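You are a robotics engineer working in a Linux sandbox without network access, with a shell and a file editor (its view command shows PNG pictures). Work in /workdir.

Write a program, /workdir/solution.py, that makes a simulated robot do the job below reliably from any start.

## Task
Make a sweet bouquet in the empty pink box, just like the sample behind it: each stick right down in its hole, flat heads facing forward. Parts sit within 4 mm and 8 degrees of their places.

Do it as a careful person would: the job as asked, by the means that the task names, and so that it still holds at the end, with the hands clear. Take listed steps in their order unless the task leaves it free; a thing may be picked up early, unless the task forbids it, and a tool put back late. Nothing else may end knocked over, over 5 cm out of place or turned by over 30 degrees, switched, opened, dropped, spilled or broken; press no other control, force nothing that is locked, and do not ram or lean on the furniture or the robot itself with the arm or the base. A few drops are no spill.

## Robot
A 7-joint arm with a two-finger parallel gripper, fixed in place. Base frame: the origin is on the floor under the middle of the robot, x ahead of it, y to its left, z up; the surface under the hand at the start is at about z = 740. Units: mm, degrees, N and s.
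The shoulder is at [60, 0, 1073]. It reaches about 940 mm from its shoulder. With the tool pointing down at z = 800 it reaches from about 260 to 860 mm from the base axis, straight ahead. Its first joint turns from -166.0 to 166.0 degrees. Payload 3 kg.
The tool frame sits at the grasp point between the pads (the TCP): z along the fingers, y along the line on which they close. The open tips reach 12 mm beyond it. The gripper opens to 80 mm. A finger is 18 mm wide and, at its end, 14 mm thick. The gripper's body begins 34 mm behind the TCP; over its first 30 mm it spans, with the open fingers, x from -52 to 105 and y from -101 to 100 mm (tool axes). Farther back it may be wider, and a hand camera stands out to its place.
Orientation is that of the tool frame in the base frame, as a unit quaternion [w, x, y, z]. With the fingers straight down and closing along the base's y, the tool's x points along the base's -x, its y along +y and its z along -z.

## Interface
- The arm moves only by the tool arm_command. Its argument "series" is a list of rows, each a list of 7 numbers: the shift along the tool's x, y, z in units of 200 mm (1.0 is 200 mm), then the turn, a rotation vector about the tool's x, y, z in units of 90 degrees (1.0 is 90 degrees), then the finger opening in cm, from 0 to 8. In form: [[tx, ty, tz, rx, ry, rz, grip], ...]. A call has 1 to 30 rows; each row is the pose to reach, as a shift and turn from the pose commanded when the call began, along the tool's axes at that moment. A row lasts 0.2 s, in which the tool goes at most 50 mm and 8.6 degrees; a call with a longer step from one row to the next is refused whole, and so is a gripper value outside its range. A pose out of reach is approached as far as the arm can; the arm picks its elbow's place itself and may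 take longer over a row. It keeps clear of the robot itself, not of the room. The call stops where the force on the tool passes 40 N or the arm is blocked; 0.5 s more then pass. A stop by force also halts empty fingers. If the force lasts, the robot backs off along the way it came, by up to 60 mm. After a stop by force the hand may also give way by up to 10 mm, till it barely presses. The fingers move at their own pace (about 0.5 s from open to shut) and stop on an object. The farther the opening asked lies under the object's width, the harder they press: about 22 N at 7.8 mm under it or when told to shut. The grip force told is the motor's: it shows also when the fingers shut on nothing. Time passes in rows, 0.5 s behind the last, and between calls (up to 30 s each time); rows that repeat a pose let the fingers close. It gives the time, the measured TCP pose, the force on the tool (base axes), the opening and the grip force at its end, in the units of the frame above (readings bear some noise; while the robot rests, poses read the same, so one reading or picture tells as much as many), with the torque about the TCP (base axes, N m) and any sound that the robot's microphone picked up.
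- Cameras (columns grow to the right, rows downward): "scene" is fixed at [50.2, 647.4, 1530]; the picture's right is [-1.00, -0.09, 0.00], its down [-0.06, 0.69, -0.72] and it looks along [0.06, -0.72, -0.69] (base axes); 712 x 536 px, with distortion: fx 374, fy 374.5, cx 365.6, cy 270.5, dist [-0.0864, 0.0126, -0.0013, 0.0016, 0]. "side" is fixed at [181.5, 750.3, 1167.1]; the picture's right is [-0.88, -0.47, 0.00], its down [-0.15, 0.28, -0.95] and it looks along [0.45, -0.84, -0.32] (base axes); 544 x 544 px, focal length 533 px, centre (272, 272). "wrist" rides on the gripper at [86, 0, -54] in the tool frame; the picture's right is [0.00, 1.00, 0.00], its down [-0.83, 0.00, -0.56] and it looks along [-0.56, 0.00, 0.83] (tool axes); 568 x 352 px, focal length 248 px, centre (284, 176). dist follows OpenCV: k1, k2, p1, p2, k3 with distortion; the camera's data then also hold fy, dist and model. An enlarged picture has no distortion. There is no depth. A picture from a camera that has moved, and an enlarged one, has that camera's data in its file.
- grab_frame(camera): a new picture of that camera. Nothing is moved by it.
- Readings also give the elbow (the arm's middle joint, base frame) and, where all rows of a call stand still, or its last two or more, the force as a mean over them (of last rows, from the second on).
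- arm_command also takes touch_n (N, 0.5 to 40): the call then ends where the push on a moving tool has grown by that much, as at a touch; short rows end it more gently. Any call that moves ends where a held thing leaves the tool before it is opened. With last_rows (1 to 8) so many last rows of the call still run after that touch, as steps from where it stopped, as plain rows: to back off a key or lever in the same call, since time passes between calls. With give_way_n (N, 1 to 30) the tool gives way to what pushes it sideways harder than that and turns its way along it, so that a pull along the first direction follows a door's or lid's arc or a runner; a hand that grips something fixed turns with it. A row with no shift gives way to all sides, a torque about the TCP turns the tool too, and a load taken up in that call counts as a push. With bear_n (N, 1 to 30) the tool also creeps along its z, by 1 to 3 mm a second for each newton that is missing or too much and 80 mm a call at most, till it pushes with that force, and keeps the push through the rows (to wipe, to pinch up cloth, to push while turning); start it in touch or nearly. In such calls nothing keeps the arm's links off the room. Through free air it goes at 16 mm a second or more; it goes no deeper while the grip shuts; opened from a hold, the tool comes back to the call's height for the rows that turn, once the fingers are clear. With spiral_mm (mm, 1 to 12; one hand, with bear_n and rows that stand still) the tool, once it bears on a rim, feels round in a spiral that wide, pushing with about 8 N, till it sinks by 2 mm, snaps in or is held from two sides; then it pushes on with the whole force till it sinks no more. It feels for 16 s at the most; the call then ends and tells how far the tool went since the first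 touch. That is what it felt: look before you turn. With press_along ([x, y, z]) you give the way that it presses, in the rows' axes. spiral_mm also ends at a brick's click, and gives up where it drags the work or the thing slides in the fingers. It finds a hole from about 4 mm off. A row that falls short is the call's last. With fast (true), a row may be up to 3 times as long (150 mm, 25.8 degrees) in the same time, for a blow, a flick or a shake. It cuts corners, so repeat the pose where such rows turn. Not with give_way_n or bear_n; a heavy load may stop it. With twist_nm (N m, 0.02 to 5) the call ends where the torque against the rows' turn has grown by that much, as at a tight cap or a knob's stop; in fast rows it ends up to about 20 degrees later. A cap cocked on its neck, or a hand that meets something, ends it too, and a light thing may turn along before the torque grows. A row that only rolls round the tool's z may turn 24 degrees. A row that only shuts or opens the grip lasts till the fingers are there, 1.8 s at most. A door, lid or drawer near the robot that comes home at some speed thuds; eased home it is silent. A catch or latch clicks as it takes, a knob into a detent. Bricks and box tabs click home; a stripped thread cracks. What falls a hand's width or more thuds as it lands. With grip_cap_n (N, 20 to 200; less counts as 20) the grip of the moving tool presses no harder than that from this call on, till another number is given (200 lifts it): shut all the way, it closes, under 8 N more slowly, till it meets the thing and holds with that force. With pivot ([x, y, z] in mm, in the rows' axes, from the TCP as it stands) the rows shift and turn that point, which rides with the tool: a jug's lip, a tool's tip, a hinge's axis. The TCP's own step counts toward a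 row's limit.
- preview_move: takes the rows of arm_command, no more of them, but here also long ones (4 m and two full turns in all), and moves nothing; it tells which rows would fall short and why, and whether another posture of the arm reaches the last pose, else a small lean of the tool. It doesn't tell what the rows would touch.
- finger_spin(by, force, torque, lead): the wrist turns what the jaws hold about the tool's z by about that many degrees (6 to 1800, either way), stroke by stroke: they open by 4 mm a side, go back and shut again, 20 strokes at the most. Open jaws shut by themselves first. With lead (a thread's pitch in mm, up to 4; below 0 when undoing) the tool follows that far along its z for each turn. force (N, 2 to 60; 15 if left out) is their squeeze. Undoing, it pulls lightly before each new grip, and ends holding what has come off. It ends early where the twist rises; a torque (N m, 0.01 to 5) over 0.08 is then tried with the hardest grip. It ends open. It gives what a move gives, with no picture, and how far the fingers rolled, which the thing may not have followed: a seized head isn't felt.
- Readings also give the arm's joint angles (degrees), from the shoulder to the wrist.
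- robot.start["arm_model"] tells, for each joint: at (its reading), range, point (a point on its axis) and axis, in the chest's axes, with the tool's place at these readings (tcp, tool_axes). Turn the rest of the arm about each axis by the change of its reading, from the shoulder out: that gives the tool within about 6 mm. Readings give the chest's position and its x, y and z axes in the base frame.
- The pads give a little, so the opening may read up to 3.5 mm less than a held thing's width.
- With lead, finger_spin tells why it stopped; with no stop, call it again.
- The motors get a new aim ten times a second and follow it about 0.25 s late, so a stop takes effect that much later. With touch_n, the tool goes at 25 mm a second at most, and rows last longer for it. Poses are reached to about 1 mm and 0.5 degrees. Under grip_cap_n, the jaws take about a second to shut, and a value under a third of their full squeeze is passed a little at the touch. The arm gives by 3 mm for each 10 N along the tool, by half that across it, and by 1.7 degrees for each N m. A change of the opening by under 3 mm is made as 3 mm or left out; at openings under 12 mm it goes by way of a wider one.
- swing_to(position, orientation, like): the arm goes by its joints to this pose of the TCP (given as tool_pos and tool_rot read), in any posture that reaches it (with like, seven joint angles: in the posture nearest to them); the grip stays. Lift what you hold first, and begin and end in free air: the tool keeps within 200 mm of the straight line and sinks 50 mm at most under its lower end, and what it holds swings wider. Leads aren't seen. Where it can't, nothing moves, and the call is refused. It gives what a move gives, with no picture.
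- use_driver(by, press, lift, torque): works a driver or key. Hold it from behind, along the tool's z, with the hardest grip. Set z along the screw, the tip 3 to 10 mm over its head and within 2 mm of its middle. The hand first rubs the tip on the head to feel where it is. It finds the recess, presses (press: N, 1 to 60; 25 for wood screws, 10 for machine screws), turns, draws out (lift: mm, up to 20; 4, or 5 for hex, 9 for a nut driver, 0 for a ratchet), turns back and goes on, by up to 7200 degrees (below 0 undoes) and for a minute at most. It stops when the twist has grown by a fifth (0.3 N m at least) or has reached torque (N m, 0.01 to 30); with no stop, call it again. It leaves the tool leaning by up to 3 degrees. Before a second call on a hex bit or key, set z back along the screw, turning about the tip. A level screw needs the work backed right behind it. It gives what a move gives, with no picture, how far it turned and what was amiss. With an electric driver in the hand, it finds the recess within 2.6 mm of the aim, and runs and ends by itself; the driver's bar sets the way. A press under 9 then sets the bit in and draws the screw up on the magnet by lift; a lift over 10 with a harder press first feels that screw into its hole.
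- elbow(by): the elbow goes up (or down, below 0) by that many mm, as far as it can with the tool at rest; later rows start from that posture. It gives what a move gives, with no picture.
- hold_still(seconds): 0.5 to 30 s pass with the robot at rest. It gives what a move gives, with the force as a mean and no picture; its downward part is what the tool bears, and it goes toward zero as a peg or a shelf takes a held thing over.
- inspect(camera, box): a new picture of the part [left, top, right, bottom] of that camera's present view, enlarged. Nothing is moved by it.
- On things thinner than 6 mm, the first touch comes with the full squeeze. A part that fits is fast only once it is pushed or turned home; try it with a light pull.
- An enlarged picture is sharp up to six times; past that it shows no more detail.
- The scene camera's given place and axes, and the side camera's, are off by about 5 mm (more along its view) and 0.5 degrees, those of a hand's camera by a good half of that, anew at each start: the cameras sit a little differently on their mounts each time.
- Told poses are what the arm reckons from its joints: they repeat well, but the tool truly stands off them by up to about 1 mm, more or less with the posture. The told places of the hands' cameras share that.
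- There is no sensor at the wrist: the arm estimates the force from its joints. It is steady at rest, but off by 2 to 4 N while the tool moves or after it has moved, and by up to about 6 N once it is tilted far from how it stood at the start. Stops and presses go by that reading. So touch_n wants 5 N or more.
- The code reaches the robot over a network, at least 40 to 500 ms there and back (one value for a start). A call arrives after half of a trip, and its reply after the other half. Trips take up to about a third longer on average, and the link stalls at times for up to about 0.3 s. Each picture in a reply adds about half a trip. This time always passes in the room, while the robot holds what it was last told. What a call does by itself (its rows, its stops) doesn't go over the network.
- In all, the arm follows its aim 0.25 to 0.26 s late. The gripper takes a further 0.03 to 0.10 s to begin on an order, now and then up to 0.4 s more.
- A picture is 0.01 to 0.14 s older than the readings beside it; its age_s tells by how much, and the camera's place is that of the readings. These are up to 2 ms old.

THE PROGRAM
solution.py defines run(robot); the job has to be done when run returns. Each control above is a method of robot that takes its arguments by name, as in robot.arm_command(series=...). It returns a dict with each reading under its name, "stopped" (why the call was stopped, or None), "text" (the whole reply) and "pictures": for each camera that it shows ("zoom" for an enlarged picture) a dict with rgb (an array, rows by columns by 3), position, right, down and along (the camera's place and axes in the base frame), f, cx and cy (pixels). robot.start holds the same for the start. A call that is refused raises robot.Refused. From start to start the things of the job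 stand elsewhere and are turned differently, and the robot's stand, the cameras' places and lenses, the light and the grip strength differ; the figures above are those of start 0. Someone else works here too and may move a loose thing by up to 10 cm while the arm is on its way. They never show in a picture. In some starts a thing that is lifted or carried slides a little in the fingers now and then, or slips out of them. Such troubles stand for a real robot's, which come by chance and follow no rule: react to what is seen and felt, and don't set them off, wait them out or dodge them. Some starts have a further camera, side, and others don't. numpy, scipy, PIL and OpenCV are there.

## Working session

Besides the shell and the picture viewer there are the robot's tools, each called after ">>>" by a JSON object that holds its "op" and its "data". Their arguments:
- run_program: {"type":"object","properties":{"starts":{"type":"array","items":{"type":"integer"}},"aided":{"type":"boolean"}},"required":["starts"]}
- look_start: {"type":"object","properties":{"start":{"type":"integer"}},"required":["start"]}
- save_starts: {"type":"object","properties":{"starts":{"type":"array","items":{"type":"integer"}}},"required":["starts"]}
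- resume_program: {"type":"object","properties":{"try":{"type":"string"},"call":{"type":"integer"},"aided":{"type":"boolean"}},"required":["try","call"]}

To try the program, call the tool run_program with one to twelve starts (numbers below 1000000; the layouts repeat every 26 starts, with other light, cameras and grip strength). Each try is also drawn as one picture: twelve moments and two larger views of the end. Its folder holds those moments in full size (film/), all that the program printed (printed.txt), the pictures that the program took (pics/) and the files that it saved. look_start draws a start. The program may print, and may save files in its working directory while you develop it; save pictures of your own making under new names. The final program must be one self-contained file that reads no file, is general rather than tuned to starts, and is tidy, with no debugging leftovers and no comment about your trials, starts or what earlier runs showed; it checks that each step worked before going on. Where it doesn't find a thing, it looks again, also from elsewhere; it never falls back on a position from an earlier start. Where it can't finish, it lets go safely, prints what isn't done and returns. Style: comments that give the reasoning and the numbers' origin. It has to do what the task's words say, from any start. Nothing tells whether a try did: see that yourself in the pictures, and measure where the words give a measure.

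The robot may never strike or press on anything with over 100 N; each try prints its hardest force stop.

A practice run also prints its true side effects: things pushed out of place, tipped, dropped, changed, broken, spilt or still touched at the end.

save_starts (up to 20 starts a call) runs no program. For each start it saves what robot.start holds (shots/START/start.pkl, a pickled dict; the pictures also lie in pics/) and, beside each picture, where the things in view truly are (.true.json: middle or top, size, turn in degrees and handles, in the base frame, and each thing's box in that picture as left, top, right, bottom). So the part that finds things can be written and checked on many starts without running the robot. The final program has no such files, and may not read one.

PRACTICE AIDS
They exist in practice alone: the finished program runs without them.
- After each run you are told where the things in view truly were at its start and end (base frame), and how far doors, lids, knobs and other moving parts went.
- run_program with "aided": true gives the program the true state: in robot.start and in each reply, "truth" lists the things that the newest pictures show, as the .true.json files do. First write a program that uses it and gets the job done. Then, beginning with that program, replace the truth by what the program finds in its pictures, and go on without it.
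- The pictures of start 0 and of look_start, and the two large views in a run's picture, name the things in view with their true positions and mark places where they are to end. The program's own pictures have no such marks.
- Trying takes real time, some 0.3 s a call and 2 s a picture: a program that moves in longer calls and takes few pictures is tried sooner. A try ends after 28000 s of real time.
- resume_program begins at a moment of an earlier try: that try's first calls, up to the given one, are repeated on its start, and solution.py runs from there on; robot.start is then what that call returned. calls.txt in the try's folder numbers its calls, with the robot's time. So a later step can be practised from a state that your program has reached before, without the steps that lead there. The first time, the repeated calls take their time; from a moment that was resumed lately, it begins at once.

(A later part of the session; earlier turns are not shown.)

View /workdir/v/a.png

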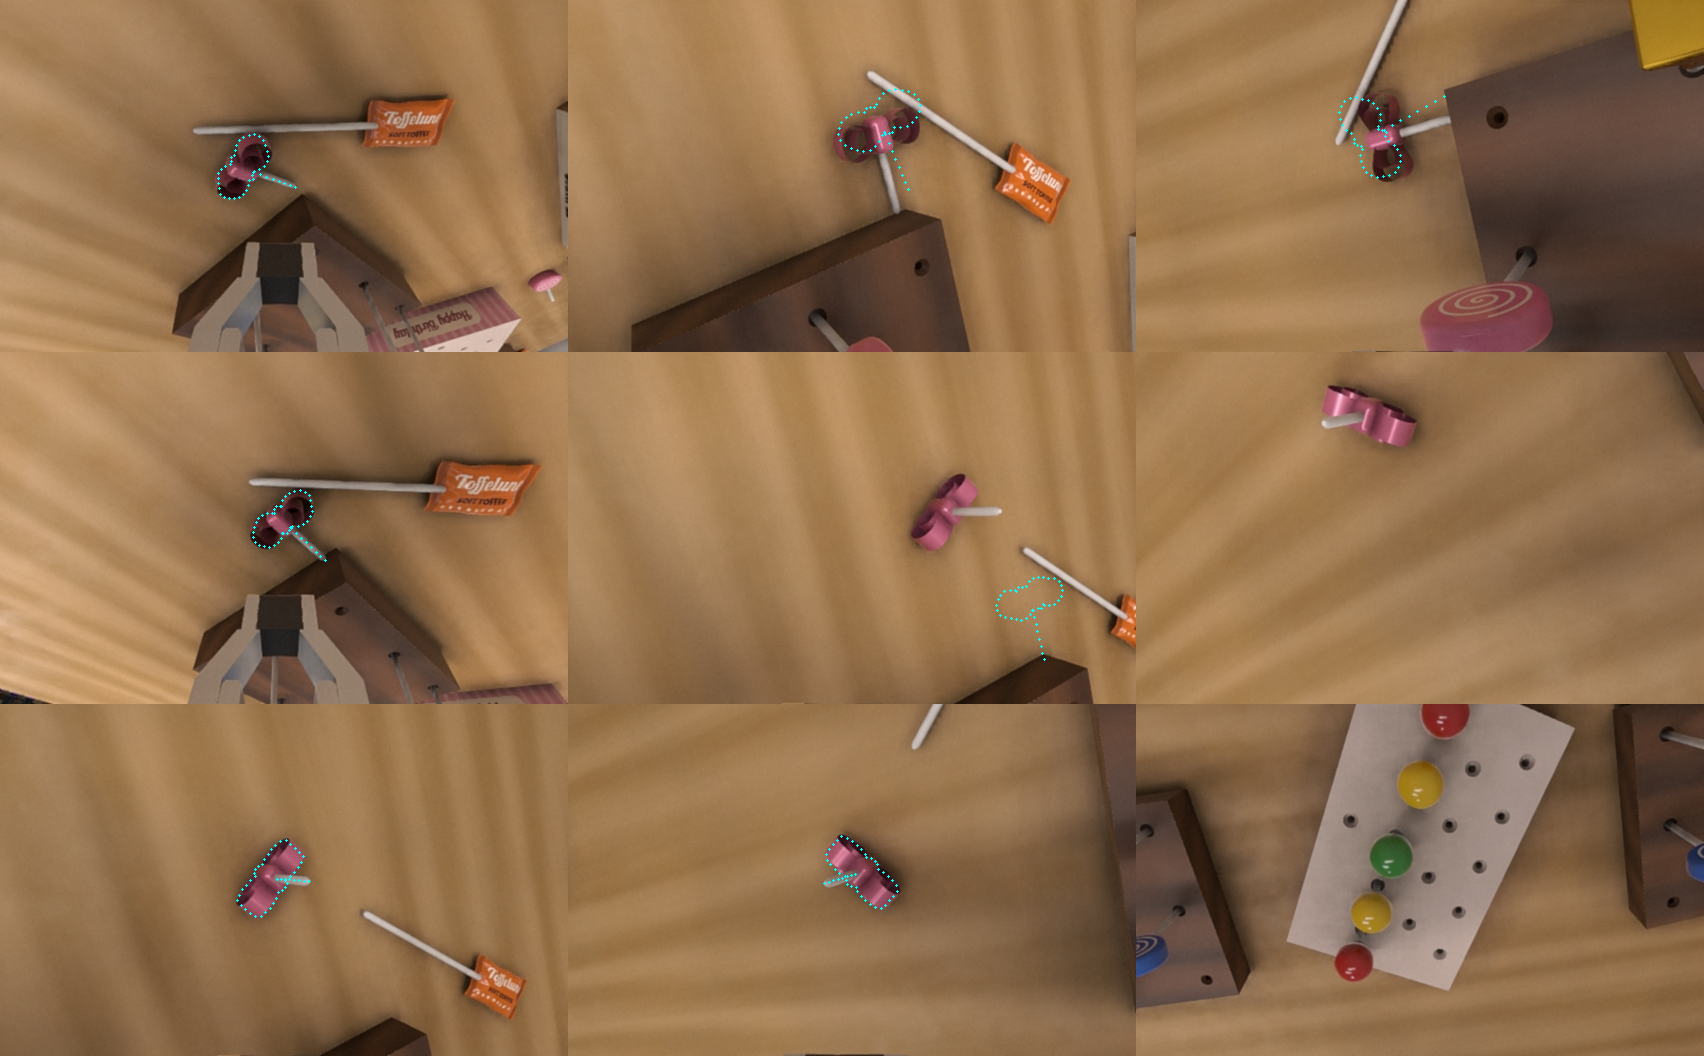

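```bash
cd /workdir && wc -l src/*.py && cat src/i_plan.py
```

```text
   105 src/a_geom.py
   169 src/b_arm.py
   184 src/c_things.py
   180 src/d_view.py
   216 src/e_find.py
   288 src/f_sweets.py
   194 src/g_room.py
   377 src/h_scene.py
   600 src/i_plan.py
   333 src/j_work.py
    24 src/k_run.py
  2670 total


# ---------------------------------------------------------------- planning the moves

GAP = 4.0           # between each pad and the head while the open hand comes or goes
HOVER = 60.0        # the hand stops and looks this far back from a sweet
DRAW = HOLE_DEPTH + 22      # out of a hole, to where the tip is seen clear of the hole
DETOUR = 6.0        # what a second pick costs, against 9 for the least room allowed


class Grips:
    """Ways to hold a sweet: tool poses in its frame, the widths held and what each costs."""

    def __init__(self, holds, widths, costs):
        self.holds, self.widths, self.costs = np.array(holds), np.array(widths), np.array(costs)

    def __len__(self):
        return len(self.costs)

    def __getitem__(self, index):
        return Grips(self.holds[index], self.widths[index], self.costs[index])

    def __add__(self, other):
        return Grips(*(np.concatenate([getattr(self, name), getattr(other, name)]) for name in ("holds", "widths", "costs")))

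    def best(self, extra, count=None):
        """Those that stay possible with extra costs, the cheapest first."""
        costs = self.costs + extra
        return Grips(self.holds, self.widths, costs)[np.argsort(costs)[:np.isfinite(costs).sum()][:count]]


def flush(back, normal, beyond):
    """How far along a normal the TCP is when the finger's lowest corner (12 mm ahead of it and
    9 aside) reaches so far beyond: the way to take a thing off a level top with a leaning hand."""
    along = back @ normal
    return np.sign(along) * (12 * abs(along) + 9 * np.sqrt(max(1 - along ** 2, 0)) - beyond) * normal


def edge_choices(kind, tilts, rises, abouts, slides):
    """Grips on the rim of a flat head. Those with a rise stay that much short of the far face."""
    x, y, z = 2 * kind.half
    for tilt, rise in itertools.product(tilts, rises):
        back = turn(tilt * EX) @ EZ
        if rise is None or abs(tilt) >= 30:
            place = 3 * back if rise is None else flush(back, EY, y / 2 - rise)
            cost = (1.5 if rise is None else 2 + rise / 3) + abs(tilt) / 30
            for about, slide in itertools.product(abouts if kind is SWIRL else (0,), slides):
                rot = turn(about * EY)          # a disc has many diameters
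                slide *= 16 if kind is TOFFEE else 4
                yield (rot @ back, rot @ EX, rot @ (place + (slide + 7 * (kind is STAR)) * EZ), x,
                       cost + abs(about) / 25 + 2 * bool(slide))
            for side in (-1, 1) * (kind is TOFFEE and 45 <= abs(tilt)):         # lengthwise, beside the stick
                rot = turn(90 * EY)
                yield rot @ back, EZ, rot @ place + 14.5 * side * EX, z, cost + 6


def plain_choices(kind):
    """Yields the way back from the head, the line of closing, the TCP, the width and the cost.
    A grip on the flat faces from above is best, as it squares the head in the pads."""
    if kind is BALL:
        for about, tilt, roll in itertools.product(range(0, 360, 30), range(0, 121, 15), range(0, 180, 30)):
            rot = turn(about * EZ) @ turn(tilt * EY) @ turn(roll * EZ)
            if tilt or not about:
                yield rot[:, 2], rot[:, 1], 5 * rot[:, 2], 2 * kind.half[0], tilt / 30
        return
    for tilt, depth in itertools.product(range(-90, 91, 15), (3, 9)):
        back = turn(tilt * EY) @ EZ
        if depth < kind.half[2] / 2:
            yield back, EY, depth * back, 2 * kind.half[1], abs(tilt) / 30
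    yield from edge_choices(kind, range(-135, 136, 15), (None, 1.5), (0, -25, 25, -50, 50), (0,))


def tight_choices(kind):
    """More grips for a sweet that lies in a tight place, with its y upright: in finer steps,
    off the middle of the pads, and on the stick."""
    if kind is BALL:
        for about, tilt, slant in lattice(np.arange(0, 180, 7.5), range(-60, 61, 15), (-20, -10, 0, 10, 20)):
            rot = turn(-90 * EX) @ turn(about * EZ) @ turn(slant * EX) @ turn(tilt * EY)
            for aside, depth in ((0, 6), (-4, 6), (4, 6)):
                yield (rot[:, 2], rot[:, 1], rot @ (aside, 0, depth), 2 * kind.half[0],
                       1 + abs(aside) / 2 + angle_between(rot[:, 2], EZ) / 30)
    else:
        tilts = [side * tilt for side in (-1, 1) for tilt in range(40, 141, 10)]
        yield from edge_choices(kind, tilts, (1.5, 3.5), range(-50, 51, 10), (-1, 0, 1))
        for tilt, depth, slide in lattice(tilts, (0.1, 0.4), (-0.8, -0.55, -0.3, 0.3)):       # one that stands on its rim
            back = turn(tilt * EY) @ EZ
            yield back, EY, kind.half * (depth * back + slide * EZ), 2 * kind.half[1], 1 + abs(tilt) / 30 + 3 * abs(slide)
    for below, about, tilt in lattice(np.arange(14, kind.reach - kind.neck - 5, 12), range(0, 360, 15), range(45, 136, 15)):
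        rot, back = turn(about * EZ), turn(tilt * EX) @ EZ
        if kind is BALL or about % 45 == 0:
            yield (rot @ back, rot @ EX, rot @ flush(back, EY, 4.3) - (kind.neck + below) * EZ, 2 * STICK_RADIUS,
                   5 + below / 30 + tilt / 60 + abs(tilt - 90) / 20)


@functools.cache
def grips_of(kind, choices=plain_choices):
    """Each choice with the camera on either side, unless the hand itself would meet the sweet."""
    backs, closings, places, widths, costs = (np.array(column * 2) for column in zip(*choices(kind)))
    closings[len(closings) // 2:] *= -1
    grips = Grips(frame_of(-backs, closings, places), widths, costs)
    room = np.min([hand_to_balls(backed(grips.holds, by), grips.widths + 2 * GAP, kind.body) for by in (0, 15, 30)], 0)
    return grips[room > 1]


def on_faces(kind, holds):
    """Whether grips close on the two flat faces of a head."""
    return (np.abs(holds[..., 1, 1]) > 0.9) & (holds[..., 2, 3] > -kind.neck)


def unseen(kind, holds):
    """Whether grips put the stick out of the camera's view (47 and 34 degrees to each side)."""
    seen = carry(inverse(holds @ MOUNT), [0.6 * kind.tip])[:, 0]
    return (np.abs(seen[:, :2]) > seen[:, 2:] * (1.07, 0.67)).any(1)


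def tightness(room):
    """The cost of little room: none from 8 mm on. Under what is needed it is a last resort,
    since a finger may then land on something and has to try again."""
    return np.where(room < 0, np.inf, np.maximum(8 - room, 0) ** 2 / 4 + 12 * np.maximum(NEED - room, 0))


def leaning(tools):
    """The cost of a tool far from upright; level is the most that the table allows."""
    lean = angle_between(tools[:, :3, 2], -EZ)
    return np.where(lean > 92, np.inf, np.maximum(lean - 45, 0) / 15)


class Spot:
    """A place for a sweet, with the way out of it."""

    def __init__(self, place, holder=None, hole=None, cost=0.0):
        self.pose, self.holder, self.hole, self.cost = place, holder, hole, cost
        self.out = DRAW * (place[:3, 2] if holder else EZ)


class Move:
    """One sweet's trip: how it is held and lifted, and where it goes."""

    def __init__(self, sweet, hold, width, out, spot, cost):
        self.sweet, self.hold, self.width, self.out, self.spot, self.cost = sweet, hold, width, out, spot, cost


def rate_grips(obstacles, grips, places, outs):
    """What it costs to use grips at places: the open hand comes in along its fingers, and
    the shut hand goes the way out (or the same in reverse). Infinite where it cannot."""
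    tools = places @ grips.holds
    costs, tight = leaning(tools), np.zeros(len(grips))
    stages = [(backed(tools, by), 2 * GAP) for by in (0, HOVER / 3, HOVER * 2 / 3, HOVER)]
    stages += [(shifted(tools, share * outs), 0) for share in (0.5, 1)]
    for poses, gap in stages:
        alive = np.isfinite(costs + tight)
        if alive.any():
            room = obstacles.hand_room(poses[alive], grips.widths[alive] + gap)
            tight[alive] = np.maximum(tight[alive], tightness(room)) + 0.1 * tightness(room)
    first = np.zeros((len(grips), 7))
    for stage in (0, 3, 5):
        alive = np.isfinite(costs + tight)
        if alive.any():
            room, q = obstacles.arm_room(stages[stage][0][alive])
            first[alive] = q if stage == 0 else first[alive]
            swing = np.abs(q - first[alive]).max(1)     # large near a singular posture
            room = np.minimum(room, 2 * obstacles.model.slack(q) - 6)   # corrections by eye take a few degrees
            costs[alive] += tightness(room - 2) / 3 + np.where(swing < 40, np.maximum(swing - 20, 0) / 4, np.inf)
    return costs + tight


def way_out(sweet, obstacles):
    """How a sweet is lifted: out of its hole, or as nearly straight up as takes it away from
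    all that it touches. None if something lies on it."""
    if sweet.holder:
        ways = (sweet.holder.pose @ sweet.holder.holes[sweet.hole])[None, :3, 2]
    else:
        ways = [EZ] + [turn(about * EZ) @ turn(slant * EY) @ EZ for slant in (25, 50) for about in range(0, 360, 45)]
    body = sweet.body()[sweet.kind.body[:, 2] > HOLE_DEPTH + 4 - sweet.kind.reach] if sweet.holder else sweet.body()
    for way in ways:
        room = obstacles.to_all(body[:, :3] + span(0, DRAW, 3)[:, None, None] * way) - body[:, 3]
        if (room > np.minimum(room[0], 1) - 2).all():       # a brush of 2 mm is within what is known
            return DRAW * way
    return None


def costs_at(spots, grips, obstacles):
    """For each spot, the least that any of the grips costs there."""
    if not spots or not len(grips):
        return np.full(len(spots), np.inf)
    spot, grip = lattice(range(len(spots)), range(len(grips))).T
    places, outs = np.array([one.pose for one in spots]), np.array([one.out for one in spots])
    return (grips.costs[grip] + rate_grips(obstacles, grips[grip], places[spot], outs[spot])).reshape(len(spots), -1).min(1)


def priced(spots, costs):
    for spot, cost in zip(spots, costs):
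        spot.cost = cost
    return [spot for spot in spots if np.isfinite(spot.cost)]


def cheapest_moves(sweet, picks, out, spots, obstacles):
    """Pairs of grip and spot are tried in the order of the least that they could cost, till
    no cheaper one is to be had."""
    if not spots or not len(picks):
        return []
    grip, spot = lattice(range(len(picks)), range(len(spots))).T
    places, outs, extras = (np.array([getattr(one, name) for one in spots])[spot] for name in ("pose", "out", "cost"))
    blind = unseen(sweet.kind, picks.holds) * np.where(on_faces(sweet.kind, picks.holds), DETOUR, 2 * DETOUR)
    # a long stick that is not held squarely may miss its hole, which does less harm in a stand
    shaky = 2 * DETOUR * (sweet.kind.reach > SWIRL.reach) * ~on_faces(sweet.kind, picks.holds)
    names = np.array([one.holder.name if one.holder else "table" for one in spots])[spot]
    known = picks.costs[grip] + extras + blind[grip] * (names != "table") + shaky[grip] * (names == "box")
    least = known + leaning(places @ picks.holds[grip])
    order, moves = np.argsort(least)[:min(np.isfinite(least).sum(), 3000)], []
    for batch in np.split(order, range(150, len(order), 150)):
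        if not len(batch) or len(moves) > 3 and moves[0].cost < least[batch[0]] + 1.5:
            break
        costs = known[batch] + rate_grips(obstacles, picks[grip[batch]], places[batch], outs[batch])
        moves += [Move(sweet, picks.holds[grip[i]], picks.widths[grip[i]], out, spots[spot[i]], cost)
                  for i, cost in zip(batch, costs) if np.isfinite(cost)]
        moves.sort(key=lambda move: move.cost)
    return moves[:8]


class Lane:
    """The room that the arm and a sweet need: the hand's poses, and the sweet's shifts."""

    def __init__(self, model, sweet, tools, opening, shifts):
        self.tools, self.openings = np.array(tools), np.full(len(tools), opening)
        self.swept = cKDTree((sweet.body()[:, :3] + shifts[:, None]).reshape(-1, 3))
        self.links = link_balls(model, model.posture(self.tools)[0])

    def blocked_by(self, kind, place):
        body = np.c_[carry(place, kind.body[:, :3]), kind.body[:, 3]]
        return (hand_to_balls(self.tools, self.openings, body).min() < 5 or self.swept.query(body[:, :3])[0].min() < 4
                or (cKDTree(body[:, :3]).query(self.links)[0] - LINK_RADII).min() < 10)


def grip_lanes(model, sweet, grips, out):
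    """Yields the cost and the lane of each grip."""
    for tool, width, cost in zip(sweet.pose @ grips.holds, grips.widths, grips.costs):
        tools = [backed(tool, by) for by in (0, 30, HOVER)] + [shifted(tool, out)]
        yield cost, Lane(model, sweet, tools, width + 2 * GAP, span(0.15, 1, 0.08)[:, None] * out)


class Drag:
    """A lying sweet that no grip can reach is pressed by the shut fingertips and drawn along."""

    def __init__(self, sweet, tool, place, cost):
        self.sweet, self.tool, self.place, self.cost = sweet, tool, place, cost
        self.by = (place - sweet.pose)[:3, 3]

    def lane(self, model):
        shifts = span(0, 1, 0.1)[:, None] * self.by
        tools = [shifted(self.tool, shift + height * EZ) for shift in shifts for height in (0, HOVER)]
        return Lane(model, self.sweet, tools, 0, np.r_[shifts, 8 * EZ[None]] + 3 * EZ)


def presses(sweet):
    """Tool poses with the lowest part of the shut fingertips (18 by 28 mm) on a head. They
    keep their hold on it up to a lean of 30 degrees."""
    rots = np.array([turn(about * EZ) @ turn(lean * EY) @ turn(roll * EZ) @ DOWN for lean in (0, 10, 20, 30)
                     for about in range(0, 360 if lean else 1, 30) for roll in range(0, 360, 30 if lean else 10)])
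    lowest = np.c_[np.clip(-10 * rots[:, 2, :2], -1, 1) * (9, 14), np.full(len(rots), 12)]
    top = (*sweet.pose[:2, 3], sweet.body()[:, 2].max())
    return pose(rots, top - (rots @ lowest[..., None])[..., 0])


def rate_presses(obstacles, tools):
    """What it costs to come straight down to these poses with the fingers shut, or to leave them."""
    costs = angle_between(tools[:, :3, 2], -EZ) / 15
    for height in (0, HOVER / 2, HOVER):
        alive = np.isfinite(costs)
        if alive.any():
            costs[alive] += tightness(obstacles.hand_room(shifted(tools[alive], height * EZ), 0)) / (1 + height / 20)
    for height in (0, HOVER):
        alive = np.isfinite(costs)
        if alive.any():
            costs[alive] += tightness(obstacles.arm_room(shifted(tools[alive], height * EZ))[0]) / 3
    return costs


def drawn_along(sweet, way, obstacles):
    """Yields the poses, every 10 mm, of a sweet drawn along by its head, for as long as it brushes
    no harder against anything than at first. A trailing stick that meets a block swings aside."""
    def rooms(place, measure):
        return measure(carry(place, body[:, :3]) + 2 * EZ) - body[:, 3]

    body, place = sweet.kind.body, sweet.pose
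    least = np.minimum(rooms(place, obstacles.to_all), 1) - 1
< truncated lines 300-377 >
...scene.free_holes(block), obstacles)]
        grips = grips_of(sweet.kind).best(0, 60)
        grips = grips.best(np.min([rate_grips(obstacles, grips, goal.pose, goal.out) for goal in goals] or [0], 0),
                           30 if sweet.kind is BALL else 8)
        costs = costs_at(spots, grips, obstacles)
        return priced(spots, (costs if goals else np.minimum(costs, DETOUR)) + DETOUR * (1 + self.detours[str(sweet)] / 2))

    def open_table(self, kind, rots, obstacles):
        """Poses of a sweet, turned in these ways, on parts of the table near the box where
        there is nothing else within 120 mm."""
        table = self.scene.table
        heads = lattice(np.arange(-800, 801, 60), np.arange(-800, 801, 60), [table.z + 1])
        radius = np.linalg.norm(heads[:, :2], axis=1)
        heads = heads[(radius > 380) & (radius < 760) & (table.inside(heads) > 100)]
        around = lattice(span(-120, 120, 30), span(-120, 120, 30), [50])
        heads = heads[obstacles.to_all(heads[:, None] + around, 40).min(1) > 25]
        heads = heads[np.argsort(np.linalg.norm(heads - self.scene.box.pose[:3, 3], axis=1))[:12:2]]
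        heights = (kind.body[:, 3] - rots[:, 2] @ kind.body[:, :3].T).max(1)
        places = [pose(rot, head + height * EZ) for head in heads for rot, height in zip(rots, heights)]
        return [place for place in places if table.inside(carry(place, kind.tip)) > 30
                and obstacles.sweet_room(kind, shifted(place, 20 * EZ)[None])[0] > 15]

    def table_spots(self, sweet, obstacles):
        """Places where a sweet can lie in the open and be taken from beyond its head, by a
        hand that leans 45 degrees, and so leans no more than that when it has righted it."""
        rots = [frame_of(turn(yaw * EZ) @ EX, face * EZ, (0, 0, 0))[:3, :3] for yaw in range(0, 360, 30) for face in (-1, 1)]
        spots = [Spot(place) for place in self.open_table(sweet.kind, np.array(rots), obstacles)]
        grips = grips_of(sweet.kind)
        grips = grips[(np.abs(grips.holds[:, 0, 1]) > 0.99) & (np.abs(np.abs(grips.holds[:, 1, 2]) - 0.707) < 0.01)
                      & (grips.holds[:, 2, 2] < 0)]
        return priced(spots, costs_at(spots, grips, obstacles) + DETOUR * (2 + self.detours[str(sweet)]))

    def last_spots(self, load, obstacles):
        """Places on the table for a held sweet that the hand cannot lay flat: with the pads
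        side by side, so that it can turn between them, and with its head as low as can be. A lean
        of over 15 degrees toward the camera would bring that down on the table first."""
        rots = np.array([turn(yaw * EZ) @ turn(lean * EY) @ DOWN for yaw in range(0, 360, 30) for lean in (-15, 10, 30, 50)])
        return [Spot(place, cost=(place[2, 3] - self.scene.table.z) / 5)
                for place in self.open_table(load.sweet.kind, rots @ load.grip[:3, :3], obstacles)]

    def passable(self, move):
        """Whether the arm has a way to the sweet, and with it to its spot."""
        arm, sweet = self.arm, move.sweet
        start = arm.aim if arm.load else shifted(sweet.pose @ move.hold, move.out)
        goal = shifted(move.spot.pose @ move.hold, move.spot.out)
        load = Load(sweet, inverse(move.hold), move.width)
        if find_way(arm, self.scene.obstacles([sweet]), start, goal, move.width, load) is None:
            return False
        hover = backed(sweet.pose @ move.hold, HOVER)
        return arm.load or find_way(arm, self.scene.obstacles(), arm.aim, hover, move.width + 2 * GAP) is not None

    def first_passable(self, moves):
        return next((move for move in sorted(moves, key=lambda move: move.cost)[:12] if self.passable(move)), None)

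    def route(self, sweets, holes, lane=None, aside=False, only_easy=False):
        """A move that takes one of the sweets toward one of the box's holes: straight there if
        that is easy, else by way of a stand or of the open table, for a better grip. With
        `aside` it is enough that the sweet leaves its place. It is not put down in `lane`."""
        def moves_to(spots, sweet, picks, out, obstacles):
            spots = [spot for spot in spots if not (lane and lane.blocked_by(sweet.kind, spot.pose))]
            if self.arm.load:
                spots = [spot for spot in spots if not (spot.holder and self.arm.load.unsure)
                         and not np.any(self.shunned(spot.pose @ picks.holds))]
            return cheapest_moves(sweet, picks, out, spots, obstacles)

        cases, moves = [], []
        for sweet in sweets:
            obstacles = self.scene.obstacles([sweet])
            goals = self.goals(sweet, holes, obstacles)
            picks, out = self.picks(sweet, obstacles) if goals or aside else ([], None)
            if len(picks):
                cases.append((goals, (sweet, picks, out, obstacles)))
                direct = moves_to(*cases[-1][:1], *cases[-1][1])
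                moves += direct
                easy = self.first_passable(move for move in direct if move.cost < 1.5 * DETOUR)
                if easy:
                    return easy
        if only_easy:
            return None
        for goals, case in cases:
            in_vain = case[0].holder and not aside and self.detours[str(case[0])] > 8
            if not in_vain and (min((move.cost for move in moves), default=np.inf) > 2.5 * DETOUR or case is cases[0][1]):
                moves += moves_to(self.stand_spots(case[0], goals, case[3]), *case)
        for _, case in cases:
            sweet, picks, _, obstacles = case
            handy = ((picks.costs < DETOUR) & (picks.holds[:, 2, 2] < -0.7)).any() and not self.arm.load
            if min((move.cost for move in moves), default=np.inf) > 3 * DETOUR and not sweet.holder and (lane or not handy):
                moves += moves_to(self.table_spots(sweet, obstacles), *case)
        move = self.first_passable(moves)
        if move is None and self.arm.load:
            case = cases[0][1]
            move = self.first_passable(moves_to(self.last_spots(self.arm.load, case[3]), *case))
        return move

    def drags(self, sweet, obstacles):
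        """Drags after which a sweet is much easier to take, the best first."""
        if sweet.holder or sweet.kind is BALL or self.detours[str(sweet)] > 8 or way_out(sweet, obstacles) is None:
            return []
        now = self.picks(sweet, obstacles)[0].costs.min(initial=np.inf)
        drags = straight_drags(sweet, obstacles) if now > 2 * DETOUR else []
        grips = grips_of(sweet.kind)
        grips = grips[np.isfinite(leaning(sweet.pose @ grips.holds)) & (np.abs((sweet.pose @ grips.holds)[:, 2, 1]) < 0.3)]
        ends = costs_at([Spot(drag.place) for drag in drags], grips, obstacles)
        for drag, end in zip(drags, ends):
            drag.cost += DETOUR + 2 * end + np.sum(self.shunned(drag.tool[None]))
        return sorted((drag for drag, end in zip(drags, ends) if end < now - DETOUR), key=lambda drag: drag.cost)

    def drag(self, sweets):
        drags = [drag for sweet in sweets for drag in self.drags(sweet, self.scene.obstacles([sweet]))[:3]]
        return next((drag for drag in sorted(drags, key=lambda drag: drag.cost) if find_way(
            self.arm, self.scene.obstacles(), self.arm.aim, shifted(drag.tool, HOVER * EZ), 0)), None)

    def lanes(self, sweet, holes, movable):
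        """The picks, drags and ways into the box that would be much easier without the movable
        sweets, each with its cost."""
        model, bare, full = self.arm.model, self.scene.obstacles([sweet, *movable]), self.scene.obstacles([sweet])
        if self.scene.placed(sweet):
            yield from grip_lanes(model, sweet, self.pinches(sweet, bare)[1], 2 * EZ)
            return
        picks, out = self.picks(sweet, bare)
        picks = picks[picks.costs < self.picks(sweet, full)[0].costs.min(initial=np.inf) - DETOUR]
        yield from grip_lanes(model, sweet, picks[:20], out)
        yield from ((drag.cost, drag.lane(model)) for drag in self.drags(sweet, bare)[:8])
        grips = grips_of(sweet.kind).best(0, 60)
        now = costs_at(self.goals(sweet, holes, full), grips, full).min(initial=np.inf)
        for goal in self.goals(sweet, holes, bare)[:4] if now > 2 * DETOUR else ():
            puts = grips.best(rate_grips(bare, grips, goal.pose, goal.out), 6)
            yield from grip_lanes(model, Sweet(sweet.kind, sweet.colour, goal.pose), puts[puts.costs < now - DETOUR], goal.out)

    def unblock(self, sweets, holes):
        """A move that takes another sweet out of the lane that the fewest block. One that is
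        in its place in the box counts double, as it has to go back."""
        scene, options = self.scene, []
        for sweet in sweets:
            movable = [other for other in scene.sweets if (other in scene.kit() or scene.placed(other))
                       and other is not sweet and self.detours[str(other)] <= 8]
            for cost, lane in self.lanes(sweet, holes, movable):
                blockers = [other for other in movable if lane.blocked_by(other.kind, other.pose)]
                options.append((cost + DETOUR * sum(1 + scene.placed(other) for other in blockers), lane, blockers))
        for _, lane, blockers in sorted((option for option in options if option[2]), key=lambda option: option[0])[:5]:
            move = self.route(blockers, holes, lane, aside=True) or self.drag(blockers)
            if move:
                return move
        return None

    def advance(self, sweets, holes, aside=False):
        """A move that brings one of the sweets nearer to the box: itself, or what is in its way."""
        move = self.route(sweets, holes, aside=aside)
        if move is None or move.cost > 4.5 * DETOUR:
            move = self.drag(sweets) or self.unblock(sweets, holes) or move
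        return move

    def pinches(self, sweet, obstacles):
        """The seat nearest to how a sweet stands in its hole, and the grips that set it right
        there: on its faces, if it has any."""
        seat, grips = self.scene.box.seat(sweet.hole, sweet.kind), grips_of(sweet.kind)
        if sweet.kind is BALL:
            seat = frame_of(seat[:3, 2], sweet.pose[:3, 1], seat[:3, 3])
        else:
            seat = frame_of(seat[:3, 2], seat[:3, 1] * np.sign(seat[:3, 1] @ sweet.pose[:3, 1]), seat[:3, 3])
            grips = grips[on_faces(sweet.kind, grips.holds)]
        return seat, grips.best(np.maximum(*(rate_grips(obstacles, grips, place, 2 * EZ) for place in (sweet.pose, seat)))
                                + self.shunned(sweet.pose @ grips.holds), 6)

    def righting(self, sweet):
        """A pinch that sets a sweet right. If it is plainly wrong and hemmed in, its neighbours
        have to make way."""
        seat, grips = self.pinches(sweet, self.scene.obstacles([sweet]))
        for hold, width, cost in zip(grips.holds, grips.widths, grips.costs):
            if find_way(self.arm, self.scene.obstacles(), self.arm.aim, backed(sweet.pose @ hold, HOVER), width + 2 * GAP):
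                return Move(sweet, hold, width, 2 * EZ, Spot(seat, self.scene.box, sweet.hole), cost)
        return self.unblock([sweet], []) if sweet.fault > 1.5 else None

    def later(self, holes):
        """The obstacles as they will be when these holes are filled and the kit is gone."""
        box = self.scene.box
        filled = [Sweet(one.kind, one.colour, box.seat(one.hole, one.kind)) for one in self.scene.pattern if one.hole in holes]
        return self.scene.obstacles(self.scene.kit(), filled)

    def urgent(self, sweet, rows):
        """Whether a loose sweet had better be fetched before the next row goes into the box:
        because it stands on end and may topple, because it is hard to take and the arm will need the
        room over the box, which only the balls leave free, or because those before it would shut it in."""
        if abs(sweet.pose[2, 2]) > 0.35:
            return True
        if self.scene.wanted(rows[0][0]).kind.reach > BALL.reach:
            if self.picks(sweet, self.scene.obstacles([sweet]))[0].costs.min(initial=np.inf) > 2 * DETOUR:
                return True
        if self.scene.box.distance(sweet.pose[:3, 3]) > 160:
            return False
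        last = max(i for i, row in enumerate(rows) if str(sweet) in [str(self.scene.wanted(hole)) for hole in row])
        now, then = (self.picks(sweet, self.later(holes))[0].costs.min(initial=np.inf) for holes in ([], sum(rows[:last + 1], [])))
        return then >= max(now + 3, DETOUR)

    def cost_as_last(self, hole, holes):
        """What it costs to fill a hole after the other ones."""
        kind, obstacles = self.scene.wanted(hole).kind, self.later(set(holes) - {hole})
        return costs_at([Spot(self.scene.box.seat(hole, kind), self.scene.box)], grips_of(kind).best(0, 150), obstacles)[0]

    def layers(self, row):
        """Splits a row so that the holes which their neighbours would shut in come first."""
        costs = np.array([self.cost_as_last(hole, row) for hole in row])
        hard = [hole for hole, cost in zip(row, costs) if cost > max(DETOUR, costs.min() + 1)]
        return (self.layers(hard) if hard else []) + [[hole for hole in row if hole not in hard]]

    def rows(self):
        """The holes still to be filled, row by row. The front row may come last if the hand
        can still get at it then: in the stand its sweets are hemmed in by taller ones."""
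        holes = self.scene.unfilled()
        rows = [[hole for hole in row if hole in holes] for row in self.scene.box.rows() if set(row) & set(holes)]
        if len(rows) > 1 and rows[0] == [0] and self.cost_as_last(0, holes) < 1.5 * DETOUR:
            rows.append(rows.pop(0))
        return self.layers(rows[0]) + rows[1:] if rows else []

    def next_move(self):
        """The move to make now, or None if there is nothing more that can be done."""
        def needed(holes):
            sorts = {str(self.scene.wanted(hole)) for hole in holes}
            return sorted((sweet for sweet in self.scene.kit() if str(sweet) in sorts), key=lambda sweet: bool(sweet.holder))

        for sweet in self.scene.sweets:
            if sweet.fault > 1 and self.scene.placed(sweet) and self.rightings[sweet.hole] < 3 and not self.arm.load:
                move = self.righting(sweet)
                if move:
                    return move
        rows = self.rows()
        if not rows:
            return None
        now = rows[0] + [0] * (rows[-1] == [0])
        if self.arm.load:
            return self.route([self.arm.load.sweet], now, aside=True)
        urgent = [sweet for sweet in needed(sum(rows, [])) if not sweet.holder and self.urgent(sweet, rows)]
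        move = urgent and self.advance(urgent, now, aside=True)
        move = move or rows[0] != now and self.route(needed([0]), [0], only_easy=True)
        for row in rows:
            move = move or self.advance(needed(row), row)
        return move or None
```

```bash
cd /workdir && sed -n 248,335p src/i_plan.py
```

```text
    def lane(self, model):
        shifts = span(0, 1, 0.1)[:, None] * self.by
        tools = [shifted(self.tool, shift + height * EZ) for shift in shifts for height in (0, HOVER)]
        return Lane(model, self.sweet, tools, 0, np.r_[shifts, 8 * EZ[None]] + 3 * EZ)


def presses(sweet):
    """Tool poses with the lowest part of the shut fingertips (18 by 28 mm) on a head. They
    keep their hold on it up to a lean of 30 degrees."""
    rots = np.array([turn(about * EZ) @ turn(lean * EY) @ turn(roll * EZ) @ DOWN for lean in (0, 10, 20, 30)
                     for about in range(0, 360 if lean else 1, 30) for roll in range(0, 360, 30 if lean else 10)])
    lowest = np.c_[np.clip(-10 * rots[:, 2, :2], -1, 1) * (9, 14), np.full(len(rots), 12)]
    top = (*sweet.pose[:2, 3], sweet.body()[:, 2].max())
    return pose(rots, top - (rots @ lowest[..., None])[..., 0])


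def rate_presses(obstacles, tools):
    """What it costs to come straight down to these poses with the fingers shut, or to leave them."""
    costs = angle_between(tools[:, :3, 2], -EZ) / 15
    for height in (0, HOVER / 2, HOVER):
        alive = np.isfinite(costs)
        if alive.any():
            costs[alive] += tightness(obstacles.hand_room(shifted(tools[alive], height * EZ), 0)) / (1 + height / 20)
    for height in (0, HOVER):
        alive = np.isfinite(costs)
        if alive.any():
            costs[alive] += tightness(obstacles.arm_room(shifted(tools[alive], height * EZ))[0]) / 3
    return costs


def drawn_along(sweet, way, obstacles):
    """Yields the poses, every 10 mm, of a sweet drawn along by its head, for as long as it brushes
    no harder against anything than at first. A trailing stick that meets a block swings aside."""
    def rooms(place, measure):
        return measure(carry(place, body[:, :3]) + 2 * EZ) - body[:, 3]

    body, place = sweet.kind.body, sweet.pose
    least = np.minimum(rooms(place, obstacles.to_all), 1) - 1
    for _ in range(24):
        place = shifted(place, 10 * way)
        under = place[:3, 3] - (sweet.kind.half[1] + 12) * EZ
        for _ in range(5):
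            if (rooms(place, obstacles.to_solids) < least).any() and way @ place[:3, 2] > 0:
                place = pose(turn(3 * np.sign(np.cross(place[:3, 2], way)[2]) * EZ) @ place[:3, :3], place[:3, 3])
        if ((rooms(place, obstacles.to_all) < least - 1).any() or obstacles.to_solids(under[None])[0] > -6
                or obstacles.table.inside(under) < 50):
            return
        yield place


def straight_drags(sweet, obstacles):
    """The drags that the sweet and the hand can make, every 20 degrees and 30 mm."""
    tools = presses(sweet)
    costs = rate_presses(obstacles, tools)
    order = np.argsort(costs)[:min(np.isfinite(costs).sum(), 150)]
    tools, costs, drags = tools[order], costs[order], []
    for about in range(0, 360, 20) if len(tools) else ():
        alive, worst = np.arange(len(tools)), costs.copy()
        for count, place in enumerate(drawn_along(sweet, turn(about * EZ) @ EX, obstacles), 1):
            by = (place - sweet.pose)[:3, 3]
            worst[alive] = np.maximum(worst[alive], tightness(obstacles.hand_room(shifted(tools[alive], by), 0)))
            alive = alive[np.isfinite(worst[alive])]
            if not len(alive):
                break
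            if count % 3 == 0 or count == 2:
                best = alive[np.argsort(worst[alive])[:12]]
                totals = np.maximum(worst[best], rate_presses(obstacles, shifted(tools[best], by)))
                if np.isfinite(totals).any():
                    drags.append(Drag(sweet, tools[best[totals.argmin()]], place, totals.min() + count / 6))
    return drags


class Planner:
    """Chooses the next move. The box is filled row by row from its lowest sweets to its
    tallest, so that the hand always passes over what is in it already."""

    def __init__(self, arm, scene):
        self.arm, self.scene = arm, scene
        self.failed = []            # tool poses at which a grip has failed
        self.detours = Counter()    # by sort: how often one was moved, but not into the box
        self.rightings = Counter()  # by hole

    def shunned(self, tools):
        """The cost of coming near where the hand has failed before."""
        marks = carry(tools, 40 * np.eye(3))
        return sum(4 * (np.abs(marks - carry(tool, 40 * np.eye(3))).max((1, 2)) < 20) for tool in self.failed)
```

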